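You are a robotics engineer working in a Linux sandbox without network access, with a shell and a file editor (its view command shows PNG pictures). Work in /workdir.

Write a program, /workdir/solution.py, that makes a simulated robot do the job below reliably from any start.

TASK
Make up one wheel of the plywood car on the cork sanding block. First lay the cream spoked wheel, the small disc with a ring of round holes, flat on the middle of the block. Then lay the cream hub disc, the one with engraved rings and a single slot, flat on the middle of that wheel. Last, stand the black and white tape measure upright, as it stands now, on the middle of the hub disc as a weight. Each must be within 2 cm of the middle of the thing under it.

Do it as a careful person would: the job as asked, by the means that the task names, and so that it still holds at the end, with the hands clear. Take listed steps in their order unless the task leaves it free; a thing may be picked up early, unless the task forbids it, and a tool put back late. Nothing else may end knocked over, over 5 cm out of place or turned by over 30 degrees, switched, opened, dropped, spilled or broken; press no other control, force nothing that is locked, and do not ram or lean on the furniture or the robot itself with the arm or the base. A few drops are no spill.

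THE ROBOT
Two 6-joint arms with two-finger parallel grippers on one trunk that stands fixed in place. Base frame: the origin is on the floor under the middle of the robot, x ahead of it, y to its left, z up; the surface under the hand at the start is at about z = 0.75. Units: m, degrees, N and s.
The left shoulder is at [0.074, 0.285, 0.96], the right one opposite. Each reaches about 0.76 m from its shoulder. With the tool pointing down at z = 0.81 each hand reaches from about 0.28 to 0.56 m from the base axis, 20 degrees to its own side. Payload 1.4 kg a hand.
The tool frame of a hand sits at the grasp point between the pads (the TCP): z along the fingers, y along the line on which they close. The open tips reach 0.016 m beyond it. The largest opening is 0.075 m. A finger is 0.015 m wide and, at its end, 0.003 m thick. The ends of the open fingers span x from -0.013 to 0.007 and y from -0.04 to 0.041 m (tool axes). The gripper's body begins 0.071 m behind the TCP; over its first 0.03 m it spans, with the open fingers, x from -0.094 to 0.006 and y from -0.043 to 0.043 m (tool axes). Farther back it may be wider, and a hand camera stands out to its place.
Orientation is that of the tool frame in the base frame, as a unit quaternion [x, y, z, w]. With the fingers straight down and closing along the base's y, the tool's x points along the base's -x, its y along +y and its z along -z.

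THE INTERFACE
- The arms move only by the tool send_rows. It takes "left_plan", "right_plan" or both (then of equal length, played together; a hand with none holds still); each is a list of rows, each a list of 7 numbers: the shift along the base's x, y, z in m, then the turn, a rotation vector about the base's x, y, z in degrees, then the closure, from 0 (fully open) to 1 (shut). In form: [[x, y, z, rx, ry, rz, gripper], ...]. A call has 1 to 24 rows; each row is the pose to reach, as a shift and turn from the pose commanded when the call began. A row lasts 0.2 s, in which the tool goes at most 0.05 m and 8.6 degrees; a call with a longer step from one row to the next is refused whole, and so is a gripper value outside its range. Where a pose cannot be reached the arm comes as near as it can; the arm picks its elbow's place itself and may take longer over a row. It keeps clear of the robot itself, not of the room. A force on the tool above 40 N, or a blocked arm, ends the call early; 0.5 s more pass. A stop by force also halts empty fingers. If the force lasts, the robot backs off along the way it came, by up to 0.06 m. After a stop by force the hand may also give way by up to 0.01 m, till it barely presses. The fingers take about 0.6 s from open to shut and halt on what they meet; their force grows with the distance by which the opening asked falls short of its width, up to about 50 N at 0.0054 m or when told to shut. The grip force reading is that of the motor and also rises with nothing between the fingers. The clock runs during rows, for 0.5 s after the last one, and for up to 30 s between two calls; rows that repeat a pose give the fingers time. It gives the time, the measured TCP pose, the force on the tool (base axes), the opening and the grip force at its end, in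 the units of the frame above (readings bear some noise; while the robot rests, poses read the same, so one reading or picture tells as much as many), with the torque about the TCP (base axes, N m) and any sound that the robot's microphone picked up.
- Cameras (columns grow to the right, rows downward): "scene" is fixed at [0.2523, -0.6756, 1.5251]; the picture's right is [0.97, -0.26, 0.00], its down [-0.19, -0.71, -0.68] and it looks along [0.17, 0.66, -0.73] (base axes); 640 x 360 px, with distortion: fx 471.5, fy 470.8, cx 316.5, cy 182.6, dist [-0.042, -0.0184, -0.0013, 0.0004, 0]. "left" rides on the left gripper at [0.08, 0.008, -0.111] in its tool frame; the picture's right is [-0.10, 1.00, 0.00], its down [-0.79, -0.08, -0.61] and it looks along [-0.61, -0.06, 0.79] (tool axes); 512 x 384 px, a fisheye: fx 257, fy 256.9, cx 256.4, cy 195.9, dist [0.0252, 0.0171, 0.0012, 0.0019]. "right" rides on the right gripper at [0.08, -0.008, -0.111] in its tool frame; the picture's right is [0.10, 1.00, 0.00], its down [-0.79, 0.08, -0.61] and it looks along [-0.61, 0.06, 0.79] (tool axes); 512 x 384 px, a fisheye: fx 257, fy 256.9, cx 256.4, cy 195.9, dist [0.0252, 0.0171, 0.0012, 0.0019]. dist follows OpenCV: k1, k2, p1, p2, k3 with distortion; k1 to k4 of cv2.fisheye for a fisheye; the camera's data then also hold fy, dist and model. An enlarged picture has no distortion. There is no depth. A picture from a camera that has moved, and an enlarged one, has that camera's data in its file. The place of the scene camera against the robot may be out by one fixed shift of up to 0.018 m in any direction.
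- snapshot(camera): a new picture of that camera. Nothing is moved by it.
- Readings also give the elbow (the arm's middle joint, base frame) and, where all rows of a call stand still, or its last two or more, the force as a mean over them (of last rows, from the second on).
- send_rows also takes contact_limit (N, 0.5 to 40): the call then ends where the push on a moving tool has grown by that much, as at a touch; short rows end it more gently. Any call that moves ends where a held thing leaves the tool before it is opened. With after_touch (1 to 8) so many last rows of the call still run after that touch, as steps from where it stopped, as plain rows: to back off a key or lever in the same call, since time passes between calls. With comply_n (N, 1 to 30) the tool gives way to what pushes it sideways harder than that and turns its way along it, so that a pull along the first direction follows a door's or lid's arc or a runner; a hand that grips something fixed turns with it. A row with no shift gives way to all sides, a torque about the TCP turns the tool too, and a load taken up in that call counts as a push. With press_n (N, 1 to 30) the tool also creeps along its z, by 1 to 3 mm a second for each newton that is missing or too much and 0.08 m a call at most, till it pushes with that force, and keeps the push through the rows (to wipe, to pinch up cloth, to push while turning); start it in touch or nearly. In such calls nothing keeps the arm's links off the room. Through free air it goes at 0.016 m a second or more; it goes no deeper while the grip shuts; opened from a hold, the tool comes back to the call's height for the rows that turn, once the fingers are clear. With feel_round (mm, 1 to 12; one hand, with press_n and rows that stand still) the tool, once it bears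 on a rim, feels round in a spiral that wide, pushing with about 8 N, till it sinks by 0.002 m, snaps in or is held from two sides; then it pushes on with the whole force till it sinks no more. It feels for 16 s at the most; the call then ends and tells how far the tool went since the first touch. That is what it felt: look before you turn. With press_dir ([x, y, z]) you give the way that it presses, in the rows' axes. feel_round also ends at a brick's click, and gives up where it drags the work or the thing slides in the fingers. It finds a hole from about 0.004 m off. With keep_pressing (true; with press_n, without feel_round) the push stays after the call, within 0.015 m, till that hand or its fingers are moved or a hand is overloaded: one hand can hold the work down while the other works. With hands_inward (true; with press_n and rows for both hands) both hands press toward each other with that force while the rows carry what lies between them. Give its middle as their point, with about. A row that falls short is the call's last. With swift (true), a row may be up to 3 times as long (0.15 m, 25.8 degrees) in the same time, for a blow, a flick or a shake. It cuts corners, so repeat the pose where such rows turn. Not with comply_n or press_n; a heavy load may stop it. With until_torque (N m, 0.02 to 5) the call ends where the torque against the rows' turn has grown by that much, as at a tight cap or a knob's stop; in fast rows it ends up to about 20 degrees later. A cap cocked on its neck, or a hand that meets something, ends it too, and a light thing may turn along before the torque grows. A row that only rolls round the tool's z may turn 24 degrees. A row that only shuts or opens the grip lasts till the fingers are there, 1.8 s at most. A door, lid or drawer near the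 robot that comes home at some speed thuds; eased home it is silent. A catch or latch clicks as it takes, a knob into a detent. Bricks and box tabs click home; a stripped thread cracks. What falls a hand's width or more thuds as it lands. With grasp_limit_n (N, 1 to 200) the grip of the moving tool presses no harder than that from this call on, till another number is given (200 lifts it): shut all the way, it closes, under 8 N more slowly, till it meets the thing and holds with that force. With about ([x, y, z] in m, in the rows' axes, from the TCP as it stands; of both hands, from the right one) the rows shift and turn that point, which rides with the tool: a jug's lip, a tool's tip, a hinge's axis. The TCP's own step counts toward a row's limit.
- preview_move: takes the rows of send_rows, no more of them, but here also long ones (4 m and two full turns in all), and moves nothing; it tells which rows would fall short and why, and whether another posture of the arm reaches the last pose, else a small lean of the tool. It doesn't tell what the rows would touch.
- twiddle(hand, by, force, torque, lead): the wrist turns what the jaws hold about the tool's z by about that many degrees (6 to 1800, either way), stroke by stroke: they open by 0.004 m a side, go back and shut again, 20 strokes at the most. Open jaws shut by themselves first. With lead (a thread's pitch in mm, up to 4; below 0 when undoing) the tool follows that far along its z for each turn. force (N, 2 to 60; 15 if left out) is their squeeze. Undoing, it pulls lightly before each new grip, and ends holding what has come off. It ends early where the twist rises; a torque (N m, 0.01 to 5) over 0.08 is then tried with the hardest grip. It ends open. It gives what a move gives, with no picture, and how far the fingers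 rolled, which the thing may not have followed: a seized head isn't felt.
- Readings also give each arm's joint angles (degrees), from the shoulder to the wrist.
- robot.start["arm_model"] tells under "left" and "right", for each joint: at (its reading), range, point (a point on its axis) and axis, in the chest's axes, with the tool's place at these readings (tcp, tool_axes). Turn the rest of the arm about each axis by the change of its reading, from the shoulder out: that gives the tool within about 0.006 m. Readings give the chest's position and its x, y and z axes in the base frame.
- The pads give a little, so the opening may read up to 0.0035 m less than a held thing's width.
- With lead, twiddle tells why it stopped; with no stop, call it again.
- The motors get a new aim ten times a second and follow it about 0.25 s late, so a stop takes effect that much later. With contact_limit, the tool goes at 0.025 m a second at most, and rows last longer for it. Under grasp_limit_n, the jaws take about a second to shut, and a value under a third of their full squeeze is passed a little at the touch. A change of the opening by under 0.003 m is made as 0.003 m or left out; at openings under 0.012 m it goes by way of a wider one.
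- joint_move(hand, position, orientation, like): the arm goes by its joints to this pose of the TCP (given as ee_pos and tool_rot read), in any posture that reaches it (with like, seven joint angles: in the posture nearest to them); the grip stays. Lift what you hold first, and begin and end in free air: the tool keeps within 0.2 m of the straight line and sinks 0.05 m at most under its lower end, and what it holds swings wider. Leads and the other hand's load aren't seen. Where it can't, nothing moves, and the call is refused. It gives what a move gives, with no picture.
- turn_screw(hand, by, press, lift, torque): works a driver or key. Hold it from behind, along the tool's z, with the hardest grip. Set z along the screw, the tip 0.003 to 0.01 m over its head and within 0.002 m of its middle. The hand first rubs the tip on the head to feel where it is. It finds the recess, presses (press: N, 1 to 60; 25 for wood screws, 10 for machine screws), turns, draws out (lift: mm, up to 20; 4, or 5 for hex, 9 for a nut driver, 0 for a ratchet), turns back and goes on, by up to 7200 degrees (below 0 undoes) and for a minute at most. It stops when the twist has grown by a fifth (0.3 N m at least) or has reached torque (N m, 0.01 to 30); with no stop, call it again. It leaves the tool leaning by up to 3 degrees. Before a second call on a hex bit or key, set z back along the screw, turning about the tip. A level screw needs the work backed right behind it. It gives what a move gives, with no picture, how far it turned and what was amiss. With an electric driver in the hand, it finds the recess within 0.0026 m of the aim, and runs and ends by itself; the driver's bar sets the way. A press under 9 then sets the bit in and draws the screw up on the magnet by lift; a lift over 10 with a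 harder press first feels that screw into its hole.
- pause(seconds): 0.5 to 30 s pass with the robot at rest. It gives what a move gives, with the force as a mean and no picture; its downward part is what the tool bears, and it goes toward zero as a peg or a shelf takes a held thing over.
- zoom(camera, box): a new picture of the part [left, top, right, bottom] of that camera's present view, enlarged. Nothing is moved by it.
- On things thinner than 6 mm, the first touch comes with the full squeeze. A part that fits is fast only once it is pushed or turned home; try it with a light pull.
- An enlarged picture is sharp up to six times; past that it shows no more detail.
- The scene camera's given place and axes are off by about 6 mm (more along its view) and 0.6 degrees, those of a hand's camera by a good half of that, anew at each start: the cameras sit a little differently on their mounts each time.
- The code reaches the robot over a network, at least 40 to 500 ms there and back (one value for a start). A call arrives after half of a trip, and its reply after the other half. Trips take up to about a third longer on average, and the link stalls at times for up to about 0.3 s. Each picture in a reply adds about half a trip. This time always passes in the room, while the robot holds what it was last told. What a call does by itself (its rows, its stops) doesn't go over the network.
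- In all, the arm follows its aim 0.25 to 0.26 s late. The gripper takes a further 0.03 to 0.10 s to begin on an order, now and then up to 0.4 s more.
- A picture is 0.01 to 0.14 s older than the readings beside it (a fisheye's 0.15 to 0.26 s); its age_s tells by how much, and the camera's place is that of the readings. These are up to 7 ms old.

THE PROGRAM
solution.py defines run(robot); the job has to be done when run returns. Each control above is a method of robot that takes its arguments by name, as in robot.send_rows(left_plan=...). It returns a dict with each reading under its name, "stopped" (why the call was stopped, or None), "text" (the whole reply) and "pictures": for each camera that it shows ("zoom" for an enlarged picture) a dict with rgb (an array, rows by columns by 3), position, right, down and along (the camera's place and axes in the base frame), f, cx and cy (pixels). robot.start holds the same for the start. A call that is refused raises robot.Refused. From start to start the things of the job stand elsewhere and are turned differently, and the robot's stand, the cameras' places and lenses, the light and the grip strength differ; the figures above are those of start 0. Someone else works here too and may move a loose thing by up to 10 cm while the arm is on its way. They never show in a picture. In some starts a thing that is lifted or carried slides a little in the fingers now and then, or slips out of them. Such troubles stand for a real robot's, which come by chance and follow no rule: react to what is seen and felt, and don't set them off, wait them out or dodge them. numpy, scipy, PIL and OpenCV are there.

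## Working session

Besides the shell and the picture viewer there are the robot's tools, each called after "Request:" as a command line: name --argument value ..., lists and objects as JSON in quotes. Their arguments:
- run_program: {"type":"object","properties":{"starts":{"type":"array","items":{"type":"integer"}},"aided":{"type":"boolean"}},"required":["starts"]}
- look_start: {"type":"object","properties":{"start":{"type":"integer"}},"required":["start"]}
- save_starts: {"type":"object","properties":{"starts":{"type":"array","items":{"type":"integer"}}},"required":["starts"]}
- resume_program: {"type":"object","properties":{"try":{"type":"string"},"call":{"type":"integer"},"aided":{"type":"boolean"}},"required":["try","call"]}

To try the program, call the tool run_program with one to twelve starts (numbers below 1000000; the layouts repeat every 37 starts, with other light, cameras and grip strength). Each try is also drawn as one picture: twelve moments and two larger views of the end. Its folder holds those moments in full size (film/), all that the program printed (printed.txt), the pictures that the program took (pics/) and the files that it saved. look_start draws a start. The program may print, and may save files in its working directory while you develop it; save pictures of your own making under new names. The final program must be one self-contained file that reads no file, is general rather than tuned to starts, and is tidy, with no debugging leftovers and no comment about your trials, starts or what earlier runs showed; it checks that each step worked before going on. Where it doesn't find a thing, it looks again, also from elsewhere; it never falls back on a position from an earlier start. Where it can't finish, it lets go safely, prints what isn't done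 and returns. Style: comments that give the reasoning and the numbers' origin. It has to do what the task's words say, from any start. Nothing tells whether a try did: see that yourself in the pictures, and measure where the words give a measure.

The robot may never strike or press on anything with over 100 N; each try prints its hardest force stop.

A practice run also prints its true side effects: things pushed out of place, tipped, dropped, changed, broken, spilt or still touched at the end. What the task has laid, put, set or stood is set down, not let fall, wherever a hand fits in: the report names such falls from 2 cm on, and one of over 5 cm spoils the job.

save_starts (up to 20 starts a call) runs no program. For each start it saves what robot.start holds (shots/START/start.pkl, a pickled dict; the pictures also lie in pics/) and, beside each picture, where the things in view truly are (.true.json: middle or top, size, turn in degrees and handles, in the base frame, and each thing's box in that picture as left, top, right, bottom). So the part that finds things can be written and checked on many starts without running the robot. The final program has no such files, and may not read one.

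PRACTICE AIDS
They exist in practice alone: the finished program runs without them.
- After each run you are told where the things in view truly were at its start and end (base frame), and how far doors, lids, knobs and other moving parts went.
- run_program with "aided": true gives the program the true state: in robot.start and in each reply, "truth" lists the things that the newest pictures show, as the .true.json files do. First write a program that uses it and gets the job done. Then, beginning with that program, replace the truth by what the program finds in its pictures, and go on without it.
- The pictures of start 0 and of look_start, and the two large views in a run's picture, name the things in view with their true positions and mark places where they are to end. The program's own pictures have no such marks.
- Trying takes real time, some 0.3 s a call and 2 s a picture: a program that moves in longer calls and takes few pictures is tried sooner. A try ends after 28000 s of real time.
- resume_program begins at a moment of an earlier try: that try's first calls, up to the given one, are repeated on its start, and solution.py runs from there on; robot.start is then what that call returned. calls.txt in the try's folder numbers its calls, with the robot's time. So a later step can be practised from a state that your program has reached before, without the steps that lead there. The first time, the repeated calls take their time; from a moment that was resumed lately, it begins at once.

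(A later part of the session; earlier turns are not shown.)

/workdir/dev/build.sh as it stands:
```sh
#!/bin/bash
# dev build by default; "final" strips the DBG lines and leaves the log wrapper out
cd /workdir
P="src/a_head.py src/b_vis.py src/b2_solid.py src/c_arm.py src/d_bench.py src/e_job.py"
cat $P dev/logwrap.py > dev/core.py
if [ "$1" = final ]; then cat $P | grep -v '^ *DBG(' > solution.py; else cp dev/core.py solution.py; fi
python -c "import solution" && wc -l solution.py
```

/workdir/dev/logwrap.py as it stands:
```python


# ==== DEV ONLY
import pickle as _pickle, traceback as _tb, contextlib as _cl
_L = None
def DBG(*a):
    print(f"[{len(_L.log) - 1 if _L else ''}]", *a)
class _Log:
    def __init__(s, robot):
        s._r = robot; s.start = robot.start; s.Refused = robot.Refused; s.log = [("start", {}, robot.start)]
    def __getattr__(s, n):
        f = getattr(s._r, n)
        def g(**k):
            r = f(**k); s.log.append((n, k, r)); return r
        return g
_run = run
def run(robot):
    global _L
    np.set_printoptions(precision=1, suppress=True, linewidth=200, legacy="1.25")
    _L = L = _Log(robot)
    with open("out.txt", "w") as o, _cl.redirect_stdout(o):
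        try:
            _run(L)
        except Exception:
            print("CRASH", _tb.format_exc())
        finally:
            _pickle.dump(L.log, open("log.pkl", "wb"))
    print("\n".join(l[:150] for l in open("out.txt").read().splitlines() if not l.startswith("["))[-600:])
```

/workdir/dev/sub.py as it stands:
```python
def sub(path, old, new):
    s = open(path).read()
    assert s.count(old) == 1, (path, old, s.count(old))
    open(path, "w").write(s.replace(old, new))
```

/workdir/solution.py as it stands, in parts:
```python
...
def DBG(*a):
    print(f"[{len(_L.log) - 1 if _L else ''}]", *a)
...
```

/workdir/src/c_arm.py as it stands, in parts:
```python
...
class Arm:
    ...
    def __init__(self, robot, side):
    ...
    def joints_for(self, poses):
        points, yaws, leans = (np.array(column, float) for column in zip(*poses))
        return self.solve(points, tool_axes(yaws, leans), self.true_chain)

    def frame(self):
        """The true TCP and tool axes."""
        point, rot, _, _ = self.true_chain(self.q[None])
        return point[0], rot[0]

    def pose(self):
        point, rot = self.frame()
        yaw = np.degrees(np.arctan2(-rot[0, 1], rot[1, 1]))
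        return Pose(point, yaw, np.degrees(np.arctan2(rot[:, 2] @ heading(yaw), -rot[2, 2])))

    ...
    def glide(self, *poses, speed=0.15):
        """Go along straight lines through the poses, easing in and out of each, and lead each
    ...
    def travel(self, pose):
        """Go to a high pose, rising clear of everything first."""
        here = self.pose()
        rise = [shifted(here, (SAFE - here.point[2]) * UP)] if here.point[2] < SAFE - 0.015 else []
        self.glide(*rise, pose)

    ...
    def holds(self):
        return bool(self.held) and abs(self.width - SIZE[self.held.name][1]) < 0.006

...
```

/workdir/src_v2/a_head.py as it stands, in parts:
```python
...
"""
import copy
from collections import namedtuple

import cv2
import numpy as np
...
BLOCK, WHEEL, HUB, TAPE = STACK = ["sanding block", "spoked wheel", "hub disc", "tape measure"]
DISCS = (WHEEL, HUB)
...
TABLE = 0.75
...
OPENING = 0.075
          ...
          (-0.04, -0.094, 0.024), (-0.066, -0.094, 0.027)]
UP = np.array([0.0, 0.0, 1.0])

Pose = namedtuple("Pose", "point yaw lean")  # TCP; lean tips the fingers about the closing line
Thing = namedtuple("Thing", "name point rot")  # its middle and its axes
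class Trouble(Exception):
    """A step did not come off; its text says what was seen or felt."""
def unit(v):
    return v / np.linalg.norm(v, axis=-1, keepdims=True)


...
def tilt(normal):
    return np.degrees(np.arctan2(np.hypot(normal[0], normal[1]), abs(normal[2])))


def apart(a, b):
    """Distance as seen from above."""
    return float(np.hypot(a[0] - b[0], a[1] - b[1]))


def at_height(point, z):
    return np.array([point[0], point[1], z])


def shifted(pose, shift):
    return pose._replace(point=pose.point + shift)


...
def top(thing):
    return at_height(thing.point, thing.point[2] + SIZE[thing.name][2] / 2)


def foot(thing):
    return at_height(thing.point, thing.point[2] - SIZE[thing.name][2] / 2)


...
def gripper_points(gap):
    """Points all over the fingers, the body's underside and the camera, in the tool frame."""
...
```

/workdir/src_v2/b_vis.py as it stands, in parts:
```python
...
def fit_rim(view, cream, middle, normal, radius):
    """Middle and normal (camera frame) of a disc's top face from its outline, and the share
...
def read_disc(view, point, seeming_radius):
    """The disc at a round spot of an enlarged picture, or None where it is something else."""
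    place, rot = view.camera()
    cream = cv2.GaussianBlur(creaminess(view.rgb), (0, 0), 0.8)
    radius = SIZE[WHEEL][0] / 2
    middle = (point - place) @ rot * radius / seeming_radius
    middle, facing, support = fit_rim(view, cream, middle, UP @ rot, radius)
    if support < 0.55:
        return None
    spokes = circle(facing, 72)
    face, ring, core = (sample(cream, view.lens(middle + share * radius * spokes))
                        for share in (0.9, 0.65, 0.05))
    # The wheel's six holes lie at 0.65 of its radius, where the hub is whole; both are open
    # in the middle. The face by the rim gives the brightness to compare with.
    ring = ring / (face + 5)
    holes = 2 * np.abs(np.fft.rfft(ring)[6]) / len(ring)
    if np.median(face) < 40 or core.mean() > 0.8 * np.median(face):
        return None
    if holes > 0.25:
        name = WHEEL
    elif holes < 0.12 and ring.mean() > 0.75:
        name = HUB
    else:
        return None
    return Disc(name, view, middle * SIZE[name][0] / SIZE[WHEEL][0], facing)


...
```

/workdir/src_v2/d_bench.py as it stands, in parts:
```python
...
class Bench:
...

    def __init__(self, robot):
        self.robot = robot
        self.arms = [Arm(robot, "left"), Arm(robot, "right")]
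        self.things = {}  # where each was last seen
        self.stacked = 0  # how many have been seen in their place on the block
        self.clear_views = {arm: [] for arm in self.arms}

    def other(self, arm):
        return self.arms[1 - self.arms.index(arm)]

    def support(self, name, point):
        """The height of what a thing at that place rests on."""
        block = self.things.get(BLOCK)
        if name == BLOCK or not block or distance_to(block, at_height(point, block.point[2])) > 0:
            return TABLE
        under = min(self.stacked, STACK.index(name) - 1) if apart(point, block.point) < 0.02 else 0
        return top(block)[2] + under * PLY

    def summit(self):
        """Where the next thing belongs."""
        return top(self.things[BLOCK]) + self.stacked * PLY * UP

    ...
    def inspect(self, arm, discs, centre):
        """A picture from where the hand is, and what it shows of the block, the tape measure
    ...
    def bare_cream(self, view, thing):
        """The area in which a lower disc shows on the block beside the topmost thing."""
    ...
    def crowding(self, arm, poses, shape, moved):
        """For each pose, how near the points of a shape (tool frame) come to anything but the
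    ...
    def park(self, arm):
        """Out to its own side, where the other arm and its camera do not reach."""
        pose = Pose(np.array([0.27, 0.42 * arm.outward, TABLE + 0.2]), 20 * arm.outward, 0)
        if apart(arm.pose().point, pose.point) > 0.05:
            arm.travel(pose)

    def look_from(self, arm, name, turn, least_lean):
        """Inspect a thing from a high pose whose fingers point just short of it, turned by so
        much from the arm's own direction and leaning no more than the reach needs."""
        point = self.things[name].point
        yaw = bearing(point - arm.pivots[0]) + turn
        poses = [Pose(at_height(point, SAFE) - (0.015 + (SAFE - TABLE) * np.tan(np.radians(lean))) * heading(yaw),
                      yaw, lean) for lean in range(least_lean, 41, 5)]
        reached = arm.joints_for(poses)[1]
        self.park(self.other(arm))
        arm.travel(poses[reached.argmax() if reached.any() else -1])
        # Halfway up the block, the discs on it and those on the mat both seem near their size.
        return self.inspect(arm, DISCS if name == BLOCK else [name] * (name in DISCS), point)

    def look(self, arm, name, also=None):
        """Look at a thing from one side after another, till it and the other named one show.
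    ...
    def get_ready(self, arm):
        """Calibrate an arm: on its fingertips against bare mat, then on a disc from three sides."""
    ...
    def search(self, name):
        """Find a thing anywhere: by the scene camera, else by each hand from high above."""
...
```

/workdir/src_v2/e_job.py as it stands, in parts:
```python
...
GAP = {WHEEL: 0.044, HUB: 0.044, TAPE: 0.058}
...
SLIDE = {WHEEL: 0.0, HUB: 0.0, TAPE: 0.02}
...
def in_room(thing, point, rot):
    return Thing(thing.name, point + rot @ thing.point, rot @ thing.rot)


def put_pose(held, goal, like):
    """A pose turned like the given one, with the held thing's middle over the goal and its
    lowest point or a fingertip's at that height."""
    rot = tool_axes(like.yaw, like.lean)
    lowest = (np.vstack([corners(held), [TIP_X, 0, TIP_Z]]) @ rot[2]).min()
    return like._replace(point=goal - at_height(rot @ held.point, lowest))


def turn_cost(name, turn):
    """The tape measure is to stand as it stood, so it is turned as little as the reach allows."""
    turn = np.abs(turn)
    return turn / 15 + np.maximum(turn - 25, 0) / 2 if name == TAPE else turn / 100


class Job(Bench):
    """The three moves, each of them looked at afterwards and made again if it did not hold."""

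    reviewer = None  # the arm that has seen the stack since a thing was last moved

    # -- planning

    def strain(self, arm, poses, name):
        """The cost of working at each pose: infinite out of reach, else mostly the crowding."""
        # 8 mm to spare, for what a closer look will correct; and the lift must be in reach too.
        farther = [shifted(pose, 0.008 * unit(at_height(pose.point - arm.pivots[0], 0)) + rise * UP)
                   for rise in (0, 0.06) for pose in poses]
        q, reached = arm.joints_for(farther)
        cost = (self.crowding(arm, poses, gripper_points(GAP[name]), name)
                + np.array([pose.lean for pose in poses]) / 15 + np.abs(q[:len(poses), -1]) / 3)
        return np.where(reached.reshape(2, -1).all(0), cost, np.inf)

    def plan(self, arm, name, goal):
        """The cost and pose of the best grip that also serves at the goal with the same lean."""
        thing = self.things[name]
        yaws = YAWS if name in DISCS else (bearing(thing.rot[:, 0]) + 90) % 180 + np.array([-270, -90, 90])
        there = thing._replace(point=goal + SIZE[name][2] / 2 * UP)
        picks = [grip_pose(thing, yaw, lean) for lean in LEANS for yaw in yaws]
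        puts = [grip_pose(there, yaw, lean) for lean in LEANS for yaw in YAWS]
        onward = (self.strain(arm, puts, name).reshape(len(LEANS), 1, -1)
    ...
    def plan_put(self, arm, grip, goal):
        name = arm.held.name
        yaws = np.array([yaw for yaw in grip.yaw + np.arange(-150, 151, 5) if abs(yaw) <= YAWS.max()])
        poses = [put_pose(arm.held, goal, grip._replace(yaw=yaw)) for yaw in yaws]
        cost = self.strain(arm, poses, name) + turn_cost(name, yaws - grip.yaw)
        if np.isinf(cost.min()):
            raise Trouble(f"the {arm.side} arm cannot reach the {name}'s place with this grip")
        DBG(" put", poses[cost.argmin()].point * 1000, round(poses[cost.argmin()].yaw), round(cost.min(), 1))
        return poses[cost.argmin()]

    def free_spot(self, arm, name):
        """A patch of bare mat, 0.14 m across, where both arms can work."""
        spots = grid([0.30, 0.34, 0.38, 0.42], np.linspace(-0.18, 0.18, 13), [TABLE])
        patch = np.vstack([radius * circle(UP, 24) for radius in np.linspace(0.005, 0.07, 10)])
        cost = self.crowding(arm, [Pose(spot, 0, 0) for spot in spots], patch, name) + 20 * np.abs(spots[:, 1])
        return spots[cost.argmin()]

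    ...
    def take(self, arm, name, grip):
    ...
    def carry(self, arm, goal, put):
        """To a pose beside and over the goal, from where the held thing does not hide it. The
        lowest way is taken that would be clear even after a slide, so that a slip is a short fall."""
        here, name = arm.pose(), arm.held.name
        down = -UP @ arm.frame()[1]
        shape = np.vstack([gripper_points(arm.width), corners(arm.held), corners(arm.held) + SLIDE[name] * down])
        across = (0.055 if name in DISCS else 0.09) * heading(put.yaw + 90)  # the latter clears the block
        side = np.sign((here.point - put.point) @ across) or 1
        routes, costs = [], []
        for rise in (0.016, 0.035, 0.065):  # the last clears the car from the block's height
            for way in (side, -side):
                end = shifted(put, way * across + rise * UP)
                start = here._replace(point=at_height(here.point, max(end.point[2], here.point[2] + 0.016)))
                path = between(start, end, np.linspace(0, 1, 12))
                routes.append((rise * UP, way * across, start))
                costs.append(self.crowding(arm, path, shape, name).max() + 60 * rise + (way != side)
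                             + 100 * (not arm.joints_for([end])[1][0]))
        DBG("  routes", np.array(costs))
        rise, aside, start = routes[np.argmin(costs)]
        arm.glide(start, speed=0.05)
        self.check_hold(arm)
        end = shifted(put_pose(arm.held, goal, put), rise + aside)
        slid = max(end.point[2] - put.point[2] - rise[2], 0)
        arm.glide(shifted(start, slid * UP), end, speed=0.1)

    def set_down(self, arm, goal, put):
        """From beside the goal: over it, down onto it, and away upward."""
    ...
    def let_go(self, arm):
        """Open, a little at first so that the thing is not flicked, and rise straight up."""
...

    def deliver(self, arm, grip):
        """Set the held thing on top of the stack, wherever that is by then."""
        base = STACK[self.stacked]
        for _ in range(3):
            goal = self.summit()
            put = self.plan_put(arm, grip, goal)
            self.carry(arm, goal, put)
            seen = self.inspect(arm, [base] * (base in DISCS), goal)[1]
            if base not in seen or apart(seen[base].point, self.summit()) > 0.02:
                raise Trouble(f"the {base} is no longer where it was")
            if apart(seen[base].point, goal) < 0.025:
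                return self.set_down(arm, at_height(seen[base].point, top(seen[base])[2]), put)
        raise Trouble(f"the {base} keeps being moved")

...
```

```bash
cd /workdir && sed -i 's/KD/0.2/' src/c_arm.py && PYTHONPATH=dev python - <<'E'
from sub import sub
p='src/a_head.py'
sub(p,'''import copy
from collections import namedtuple
''','''import copy
from collections import Counter, namedtuple
from contextlib import suppress
''')
sub(p,'''UP = np.array([0.0, 0.0, 1.0])
''','''UP = np.array([0.0, 0.0, 1.0])
REACHED = 1e-4  # a pose missed by less than this is in reach
''')

p='src/b_vis.py'
sub(p,'''    middle = (point - place) @ rot * radius / seeming_radius
    middle, facing, support = fit_rim(view, cream, middle, UP @ rot, radius)
    if support < 0.55:
        return None
''','''    guess = (point - place) @ rot * radius / seeming_radius
    middle, facing, support = fit_rim(view, cream, guess, UP @ rot, radius)
    # The tape measure's white label is round too, but upright and half as large again.
    if support < 0.55 or middle[2] < 0.8 * guess[2] or tilt(rot @ facing) > 25:
        return None
''')

p='src/d_bench.py'
sub(p,'''        reached = arm.joints_for(poses)[1]
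        self.park(self.other(arm))
        arm.travel(poses[reached.argmax() if reached.any() else -1])
''','''        self.park(self.other(arm))
        arm.travel(poses[np.maximum(arm.joints_for(poses)[1], REACHED).argmin()])
''')

p='src/e_job.py'
sub(p,'''    reviewer = None  # the arm that has seen the stack since a thing was last moved

    # -- planning

    def strain(self, arm, poses, name):
        """The cost of working at each pose: infinite out of reach, else mostly the crowding."""
        # 8 mm to spare, for what a closer look will correct; and the lift must be in reach too.
        farther = [shifted(pose, 0.008 * unit(at_height(pose.point - arm.pivots[0], 0)) + rise * UP)
                   for rise in (0, 0.06) for pose in poses]
        q, reached = arm.joints_for(farther)
        cost = (self.crowding(arm, poses, gripper_points(GAP[name]), name)
                + np.array([pose.lean for pose in poses]) / 15 + np.abs(q[:len(poses), -1]) / 3)
        return np.where(reached.reshape(2, -1).all(0), cost, np.inf)
''','''    def __init__(self, robot):
        super().__init__(robot)
        self.reviewer = None  # the arm that has seen the stack since a thing was last moved
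        self.tries = Counter()  # how often each arm has gone for each thing

    # -- planning

    def strain(self, arm, poses, name, spare=0.008):
        """The cost of working at each pose: infinite out of reach, else mostly the crowding.
        The way up from it must be in reach too, with some to spare for what a closer look corrects."""
        farther = [shifted(pose, spare * unit(at_height(pose.point - arm.pivots[0], 0)) + rise * UP)
                   for rise in (0, 0.04 + 3 * spare) for pose in poses]
        q, miss = arm.joints_for(farther)
        cost = (self.crowding(arm, poses, gripper_points(GAP[name]), name)
                + np.array([pose.lean for pose in poses]) / 15 + q[:len(poses), -1] ** 2 / 3)
        return np.where(miss.reshape(2, -1).max(0) < REACHED, cost, np.inf)
''')
sub(p,'''        cost = self.strain(arm, poses, name) + turn_cost(name, yaws - grip.yaw)
''','''        cost = self.strain(arm, poses, name, spare=0) + turn_cost(name, yaws - grip.yaw)
''')
sub(p,'''                             + 100 * (not arm.joints_for([end])[1][0]))
''','''                             + 3000 * arm.joints_for([end])[1][0])
''')
sub(p,'''        slid = max(end.point[2] - put.point[2] - rise[2], 0)
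''','''        slid = max(end.point[2] - put.point[2] - rise[2], 0)
        if slid > SLIDE[name] + 0.008:
            raise Trouble(f"the {name} is sliding out of the fingers")
''')
a=open(p).read()
i=a.index('    def deliver(self')
a=a[:i]+'''    def deliver(self, arm, grip, again):
        """Set the held thing on top of the stack, wherever that is by then. `again` tells that
        it has just been lifted off the block."""
        for _ in range(3):
            base, goal = STACK[self.stacked], self.summit()
            put = self.plan_put(arm, grip, goal)
            self.carry(arm, goal, put)
            seen = self.inspect(arm, [base] * (base in DISCS), goal)[1]
            if again and base == WHEEL and WHEEL not in seen:
                base = BLOCK  # fingertips that rest on the block pinch the wheel along with the hub
            if base not in seen or apart(seen[base].point, self.summit()) > 0.02:
                raise Trouble(f"the {base} is no longer where it was")
            if apart(seen[base].point, goal) < 0.025:
                return self.set_down(arm, top(seen[base]), put)
        raise Trouble(f"the {base} keeps being moved")

    def bring(self, arm, grip, spot):
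        put = self.plan_put(arm, grip, spot)
        self.carry(arm, spot, put)
        self.set_down(arm, spot, put)

    def move(self, arm, name, spot=None):
        """Take a thing to the top of the stack, or to a spot on the mat. If that cannot be
        done, it goes back onto the mat."""
        self.reviewer = None
        self.tries[arm, name] += 1
        self.look(arm, name)
        cost, grip = self.plan(arm, name, self.summit() if spot is None else spot)
        DBG(" grip", arm.side, round(cost, 1), grip.point * 1000, grip.yaw, grip.lean)
        if np.isinf(cost):
            raise Trouble(f"the {name} is out of the {arm.side} arm's reach")
        self.take(arm, name, grip)
        grip, origin, again = arm.pose(), foot(self.things[name]), self.on_block(name)
        try:
            if spot is None:
                self.deliver(arm, grip, again)
            else:
                self.bring(arm, grip, spot)
        except Trouble:
            if arm.holds() and apart(arm.pose().point, grip.point) > 0.02:
                self.bring(arm, grip, self.free_spot(arm, name) if again else origin)
            raise

    def release(self, arm):
        """After a trouble: straight down with whatever is still held, then let go and rise."""
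        with suppress(Trouble):  # a stop on the way down means that it rests on something
            if arm.holds():
                thing = in_room(arm.held, *arm.frame())
                ground = at_height(thing.point, self.support(thing.name, thing.point))
                arm.glide(put_pose(arm.held, ground, arm.pose()), speed=0.03)
        with suppress(Trouble):
            if arm.gap < OPENING:
                self.let_go(arm)

    # -- the steps

    def review(self, arm, within, hoped):
        """Look at the block, in the hope that so many are stacked on it, and count them. The
        lowest thing that shows is the top; those under it were counted before they were covered."""
        view, seen = self.look(arm, BLOCK, also=STACK[hoped])
        off = {name: apart(thing.point, seen[BLOCK].point) for name, thing in seen.items()}
        # The next thing counts too if it has slipped out right over its place.
        level = next((level for level in range(1, self.stacked + 2)
                      if off.get(STACK[level], np.inf) < (np.inf if level <= hoped else 0.03)), hoped)
        name, self.reviewer = STACK[level], arm
        DBG(" review", level, *([(seen[name].point - seen[BLOCK].point) * 1000, "tilt", round(tilt(seen[name].rot[:, 2]), 1), "cream", round(self.bare_cream(view, seen[name]) * 1e6)] if name in seen else ["unseen"]))
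        if name not in seen or off[name] > within or tilt(seen[name].rot[:, 2]) > 4:
            level -= 1
        elif level > 1 and self.bare_cream(view, seen[name]) > 1.5e-4:
            level = 1  # a fifth of a disc sticks out, so the hub is 11 mm or more off the wheel
        self.stacked = level

    def step(self, within):
        """The next move, and a look at what came of it."""
        for name in [BLOCK] + STACK[self.stacked + 1:]:
            if name not in self.things:
                self.search(name)
        for arm in self.arms:
            if len(arm.sightings) < 3:
                self.get_ready(arm)
        name, before = STACK[self.stacked + 1], self.stacked
        # An arm that has failed at a thing leaves it to the other, if that is about as handy.
        costs = [self.plan(arm, name, self.summit())[0] + 4 * self.tries[arm, name] for arm in self.arms]
        DBG("STEP", name, "arm costs", np.array(costs), "t", max(arm.reply["time_s"] for arm in self.arms))
        arm = self.arms[np.argmin(costs)]
        if arm is not self.reviewer:
            self.review(arm, within, before)
        if self.stacked != before:
            return
        # What belongs higher up but lies on the block is set aside first; so is what one arm
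        # must pass on to the other.
        aside = [name] * bool(np.isinf(min(costs))) + list(filter(self.on_block, STACK[before + 2:]))
        if aside:
            arm = min(self.arms, key=lambda arm: apart(arm.pivots[0], self.things[aside[-1]].point))
            self.look(arm, aside[-1])
            self.move(arm, aside[-1], self.free_spot(arm, aside[-1]))
        else:
            self.move(arm, name)
            self.review(arm, within, before + 1)

    def do(self):
        troubles = Counter()
        for attempt in range(14):
            try:
                # Things within 10 mm of the block's middle are within the task's 20 mm of each
                # other. Retries may use a little more, rather than take all apart again.
                self.step(within=np.interp(attempt, [2, 6], [0.01, 0.016]))
            except (Trouble, self.robot.Refused) as trouble:
                print("Trouble:", trouble)
                troubles[str(trouble)] += 1
                for arm in self.arms:
                    self.release(arm)
            if self.stacked == 3 or max(troubles.values(), default=0) == 5:
                break
        for arm in self.arms:
            with suppress(Trouble):
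                self.park(arm)
        for level, name in enumerate(STACK[1:]):
            print(f"The {name} is {'' if level < self.stacked else 'NOT '}in its place on the {STACK[level]}.")


def run(robot):
    Job(robot).do()
'''
open(p,'w').write(a)

p='src/d_bench.py'
sub(p,'''    def summit(self):''','''    def on_block(self, name):
        return name in self.things and self.support(name, self.things[name].point) > TABLE

    def summit(self):''')
E
grep -n "joints_for\|\.solve(" src/*.py; bash dev/build.sh; python -m pyflakes solution.py 2>/dev/null
```

```text
src/c_arm.py:80:                step = np.linalg.solve(back @ jacobian + damping, back @ miss[..., None])[..., 0]
src/c_arm.py:86:    def joints_for(self, poses):
src/c_arm.py:88:        return self.solve(points, tool_axes(yaws, leans), self.true_chain)
src/c_arm.py:106:        self.q = self.solve(point[None], rot[None], self.chain, seed)[0][0]
src/c_arm.py:203:        q, leads = self.joints_for(steps)[0], [np.zeros(6)]
src/c_arm.py:249:        self.play(self.solve(points, np.repeat(rot, len(points), 0), self.true_chain, self.q_aim)[0])
src/d_bench.py:189:        arm.travel(poses[np.maximum(arm.joints_for(poses)[1], REACHED).argmin()])
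src/e_job.py:65:        q, miss = arm.joints_for(farther)
src/e_job.py:223:                             + 3000 * arm.joints_for([end])[1][0])
1395 solution.py
```

```bash
cd /workdir && PYTHONPATH=dev python - <<'E'
from sub import sub
p='src/e_job.py'
sub(p,'''        self.tries = Counter()  # how often each arm has gone for each thing
''','''        self.tries = Counter()  # how often each arm has gone for each thing
        self.setbacks = Trouble, robot.Refused
''')
sub(p,'''with suppress(Trouble):  # a stop''','''with suppress(*self.setbacks):  # a stop''')
sub(p,'''        with suppress(Trouble):
            if arm.gap''','''        with suppress(*self.setbacks):
            if arm.gap''')
sub(p,'''except (Trouble, self.robot.Refused) as trouble''','''except self.setbacks as trouble''')
sub(p,'''            with suppress(Trouble):
                self.park''','''            with suppress(*self.setbacks):
                self.park''')
p='dev/logwrap.py'
sub(p,'''if not l.startswith("["))[-600:])''','''if not l.startswith("[") and " is in its place" not in l)[-500:])''')
E
bash dev/build.sh
```

```text
1396 solution.py
```

Request:
run_program --starts '[28,29,31,33,36]' --aided true

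```text
start 28: the program ran to its end; ended at 260 s after 179 calls; force stops 0; side effects: none; picture: runs/015_start28/film.png
truly, at the start (base frame, m): spoked wheel middle [0.501, -0.093, 0.751], turned 135.0 degrees; sanding block middle [0.373, 0.095, 0.765], turned -167.0 degrees; hub disc middle [0.402, -0.001, 0.751], turned 98.0 degrees; tape measure middle [0.49, 0.254, 0.783], turned 0.0 degrees; display base middle [0.505, -0.555, 0.756], turned -90.0 degrees; side panel middle [0.585, 0.14, 0.807], turned 18.0 degrees; windscreen frame middle [0.585, 0.168, 0.789], turned 108.0 degrees; steering wheel middle [0.588, 0.154, 0.771], turned 108.0 degrees; side panel middle [0.58, 0.156, 0.757], turned 18.0 degrees; steering column middle [0.598, 0.156, 0.771], turned 18.0 degrees; bulkhead middle [0.608, 0.148, 0.78], turned 108.0 degrees; spent plywood sheet middle [0.57, 0.375, 0.751], turned 7.0 degrees; dashboard middle [0.566, 0.091, 0.751], turned -109.0 degrees; front bumper middle [0.609, -0.36, 0.751], turned -90.0 degrees; belly plate middle [0.622, 0.223, 0.751], turned -78.0 degrees; rear bumper middle [0.579, -0.3, 0.751], turned -90.0 degrees
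truly, at the end (base frame, m): spoked wheel middle [0.373, 0.093, 0.781], turned 135.0 degrees; sanding block middle [0.373, 0.095, 0.765], turned -167.0 degrees; hub disc middle [0.374, 0.093, 0.784], turned 98.0 degrees; tape measure middle [0.374, 0.093, 0.819], turned 0.0 degrees; display base middle [0.505, -0.555, 0.756], turned -90.0 degrees; instruction sheet middle [0.525, 0.565, 0.75], its own corners [[0.415, 0.631, 0.75], [0.426, 0.484, 0.751], [0.635, 0.498, 0.75], [0.625, 0.646, 0.75]], 100% lying open; spent plywood sheet middle [0.57, 0.375, 0.751], turned 7.0 degrees; rear bumper middle [0.579, -0.3, 0.751], turned -90.0 degrees; wing mirror middle [0.566, 0.239, 0.751], turned 40.0 degrees; axle bar middle [0.58, -0.2, 0.751], turned -90.0 degrees; windscreen frame middle [0.585, 0.168, 0.789], turned 108.0 degrees; side panel middle [0.585, 0.14, 0.807], turned 18.0 degrees; side panel middle [0.58, 0.156, 0.757], turned 18.0 degrees; belly plate middle [0.622, 0.223, 0.751], turned -78.0 degrees; boot lid middle [0.629, 0.229, 0.757], turned -74.0 degrees; steering wheel middle [0.588, 0.154, 0.771], turned 108.0 degrees

start 29: the program ran to its end; ended at 272 s after 192 calls; force stops 0; side effects: none; picture: runs/015_start29/film.png
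truly, at the start (base frame, m): spoked wheel middle [0.509, -0.077, 0.751], turned -63.0 degrees; sanding block middle [0.409, -0.045, 0.765], turned -130.0 degrees; hub disc middle [0.531, -0.147, 0.751], turned -38.0 degrees; tape measure middle [0.428, 0.047, 0.783], turned 0.0 degrees; side panel middle [0.585, 0.09, 0.807], turned 18.0 degrees; axle bar middle [0.58, -0.25, 0.751], turned -90.0 degrees; dashboard middle [0.566, 0.041, 0.751], turned -109.0 degrees; windscreen frame middle [0.585, 0.118, 0.789], turned 108.0 degrees; side panel middle [0.58, 0.106, 0.757], turned 18.0 degrees; steering wheel middle [0.588, 0.104, 0.771], turned 108.0 degrees; steering column middle [0.598, 0.106, 0.771], turned 18.0 degrees; console rib middle [0.59, 0.04, 0.751], turned -99.0 degrees; floor plate middle [0.597, -0.099, 0.754], turned -123.0 degrees; bulkhead middle [0.608, 0.098, 0.78], turned 108.0 degrees; seat side middle [0.592, -0.076, 0.751], turned -68.0 degrees; rear bumper middle [0.579, -0.35, 0.751], turned -90.0 degrees
truly, at the end (base frame, m): spoked wheel middle [0.407, -0.046, 0.781], turned -103.0 degrees; sanding block middle [0.409, -0.045, 0.765], turned -130.0 degrees; hub disc middle [0.406, -0.046, 0.784], turned -3.0 degrees; tape measure middle [0.402, -0.047, 0.819], turned -1.0 degrees; display base middle [0.505, -0.605, 0.756], turned -90.0 degrees; rear bumper middle [0.579, -0.35, 0.751], turned -90.0 degrees; spent plywood sheet middle [0.57, 0.325, 0.751], turned 7.0 degrees; front bumper middle [0.609, -0.41, 0.751], turned -90.0 degrees; axle bar middle [0.58, -0.25, 0.751], turned -90.0 degrees; wing mirror middle [0.566, 0.189, 0.751], turned 40.0 degrees; nose panel middle [0.631, -0.25, 0.751], turned -90.0 degrees

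start 31: the program ran to its end; ended at 215 s after 175 calls; force stops 0; side effects: none; picture: runs/015_start31/film.png
truly, at the start (base frame, m): spoked wheel middle [0.37, -0.297, 0.751], turned -143.0 degrees; sanding block middle [0.389, -0.028, 0.765], turned -135.0 degrees; hub disc middle [0.491, -0.197, 0.751], turned -66.0 degrees; tape measure middle [0.449, 0.185, 0.783], turned 0.0 degrees; side panel middle [0.585, 0.04, 0.807], turned 18.0 degrees; windscreen frame middle [0.585, 0.068, 0.789], turned 108.0 degrees; side panel middle [0.58, 0.056, 0.757], turned 18.0 degrees; dashboard middle [0.566, -0.009, 0.751], turned -109.0 degrees; steering wheel middle [0.588, 0.054, 0.771], turned 108.0 degrees; wing mirror middle [0.566, 0.139, 0.751], turned 40.0 degrees; bulkhead middle [0.608, 0.048, 0.78], turned 108.0 degrees; console rib middle [0.59, -0.01, 0.751], turned -99.0 degrees; axle bar middle [0.58, -0.3, 0.751], turned -90.0 degrees; belly plate middle [0.622, 0.123, 0.751], turned -78.0 degrees; bonnet middle [0.628, 0.118, 0.76], turned -89.0 degrees; floor plate middle [0.597, -0.149, 0.754], turned -123.0 degrees
truly, at the end (base frame, m): spoked wheel middle [0.388, -0.024, 0.781], turned -142.0 degrees; sanding block middle [0.387, -0.024, 0.765], turned -134.0 degrees; hub disc middle [0.389, -0.025, 0.784], turned -66.0 degrees; tape measure middle [0.388, -0.023, 0.819], turned 1.0 degrees; instruction sheet middle [0.525, 0.465, 0.75], its own corners [[0.415, 0.531, 0.75], [0.426, 0.384, 0.751], [0.635, 0.398, 0.75], [0.625, 0.546, 0.75]], 100% lying open; rear bumper middle [0.579, -0.4, 0.751], turned -90.0 degrees; display base middle [0.505, -0.655, 0.756], turned -90.0 degrees; axle bar middle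 [0.58, -0.3, 0.751], turned -90.0 degrees; spent plywood sheet middle [0.57, 0.275, 0.751], turned 7.0 degrees; front bumper middle [0.609, -0.46, 0.751], turned -90.0 degrees; nose panel middle [0.631, -0.3, 0.751], turned -90.0 degrees

start 33: the program ran to its end; ended at 211 s after 183 calls; force stops 0; side effects: none; picture: runs/015_start33/film.png
truly, at the start (base frame, m): spoked wheel middle [0.56, -0.156, 0.751], turned 177.0 degrees; sanding block middle [0.369, -0.062, 0.765], turned -49.0 degrees; hub disc middle [0.507, -0.118, 0.751], turned -26.0 degrees; tape measure middle [0.444, 0.039, 0.783], turned 0.0 degrees; side panel middle [0.585, 0.09, 0.807], turned 18.0 degrees; windscreen frame middle [0.585, 0.118, 0.789], turned 108.0 degrees; dashboard middle [0.566, 0.041, 0.751], turned -109.0 degrees; side panel middle [0.58, 0.106, 0.757], turned 18.0 degrees; steering wheel middle [0.588, 0.104, 0.771], turned 108.0 degrees; axle bar middle [0.58, -0.25, 0.751], turned -90.0 degrees; wing mirror middle [0.566, 0.189, 0.751], turned 40.0 degrees; console rib middle [0.59, 0.04, 0.751], turned -99.0 degrees; bulkhead middle [0.608, 0.098, 0.78], turned 108.0 degrees; rear bumper middle [0.579, -0.35, 0.751], turned -90.0 degrees; floor plate middle [0.597, -0.099, 0.754], turned -123.0 degrees; seat side middle [0.592, -0.076, 0.751], turned -68.0 degrees
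truly, at the end (base frame, m): spoked wheel middle [0.37, -0.066, 0.781], turned 177.0 degrees; sanding block middle [0.369, -0.062, 0.765], turned -49.0 degrees; hub disc middle [0.37, -0.065, 0.784], turned 4.0 degrees; tape measure middle [0.369, -0.063, 0.819], turned 0.0 degrees; instruction sheet middle [0.525, 0.515, 0.75], its own corners [[0.415, 0.581, 0.75], [0.426, 0.434, 0.751], [0.635, 0.448, 0.75], [0.625, 0.596, 0.75]], 100% lying open; display base middle [0.505, -0.605, 0.756], turned -90.0 degrees; rear bumper middle [0.579, -0.35, 0.751], turned -90.0 degrees; spent plywood sheet middle [0.57, 0.325, 0.751], turned 7.0 degrees; front bumper middle [0.609, -0.41, 0.751], turned -90.0 degrees; axle bar middle [0.58, -0.25, 0.751], turned -90.0 degrees; wing mirror middle [0.566, 0.189, 0.751], turned 40.0 degrees; nose panel middle [0.631, -0.25, 0.751], turned -90.0 degrees

start 36: the program ran to its end; ended at 218 s after 176 calls; force stops 0; side effects: none; picture: runs/015_start36/film.png
truly, at the start (base frame, m): spoked wheel middle [0.372, -0.261, 0.751], turned -81.0 degrees; sanding block middle [0.37, -0.074, 0.765], turned 54.0 degrees; hub disc middle [0.465, -0.022, 0.751], turned 39.0 degrees; tape measure middle [0.383, 0.103, 0.783], turned 0.0 degrees; side panel middle [0.585, 0.09, 0.807], turned 18.0 degrees; windscreen frame middle [0.585, 0.118, 0.789], turned 108.0 degrees; side panel middle [0.58, 0.106, 0.757], turned 18.0 degrees; dashboard middle [0.566, 0.041, 0.751], turned -109.0 degrees; steering wheel middle [0.588, 0.104, 0.771], turned 108.0 degrees; wing mirror middle [0.566, 0.189, 0.751], turned 40.0 degrees; bulkhead middle [0.608, 0.098, 0.78], turned 108.0 degrees; console rib middle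 [0.59, 0.04, 0.751], turned -99.0 degrees; belly plate middle [0.622, 0.173, 0.751], turned -78.0 degrees; bonnet middle [0.628, 0.168, 0.76], turned -89.0 degrees; boot lid middle [0.629, 0.179, 0.757], turned -74.0 degrees; axle bar middle [0.58, -0.25, 0.751], turned -90.0 degrees
truly, at the end (base frame, m): spoked wheel middle [0.371, -0.075, 0.781], turned -81.0 degrees; sanding block middle [0.37, -0.074, 0.765], turned 54.0 degrees; hub disc middle [0.37, -0.076, 0.784], turned 34.0 degrees; tape measure middle [0.37, -0.076, 0.819], turned 0.0 degrees; instruction sheet middle [0.525, 0.515, 0.75], its own corners [[0.415, 0.581, 0.75], [0.426, 0.434, 0.751], [0.635, 0.448, 0.75], [0.625, 0.596, 0.75]], 100% lying open; display base middle [0.505, -0.605, 0.756], turned -90.0 degrees; rear bumper middle [0.579, -0.35, 0.751], turned -90.0 degrees; spent plywood sheet middle [0.57, 0.325, 0.751], turned 7.0 degrees; front bumper middle [0.609, -0.41, 0.751], turned -90.0 degrees; axle bar middle [0.58, -0.25, 0.751], turned -90.0 degrees; wing mirror middle [0.566, 0.189, 0.751], turned 40.0 degrees; nose panel middle [0.631, -0.25, 0.751], turned -90.0 degrees
```

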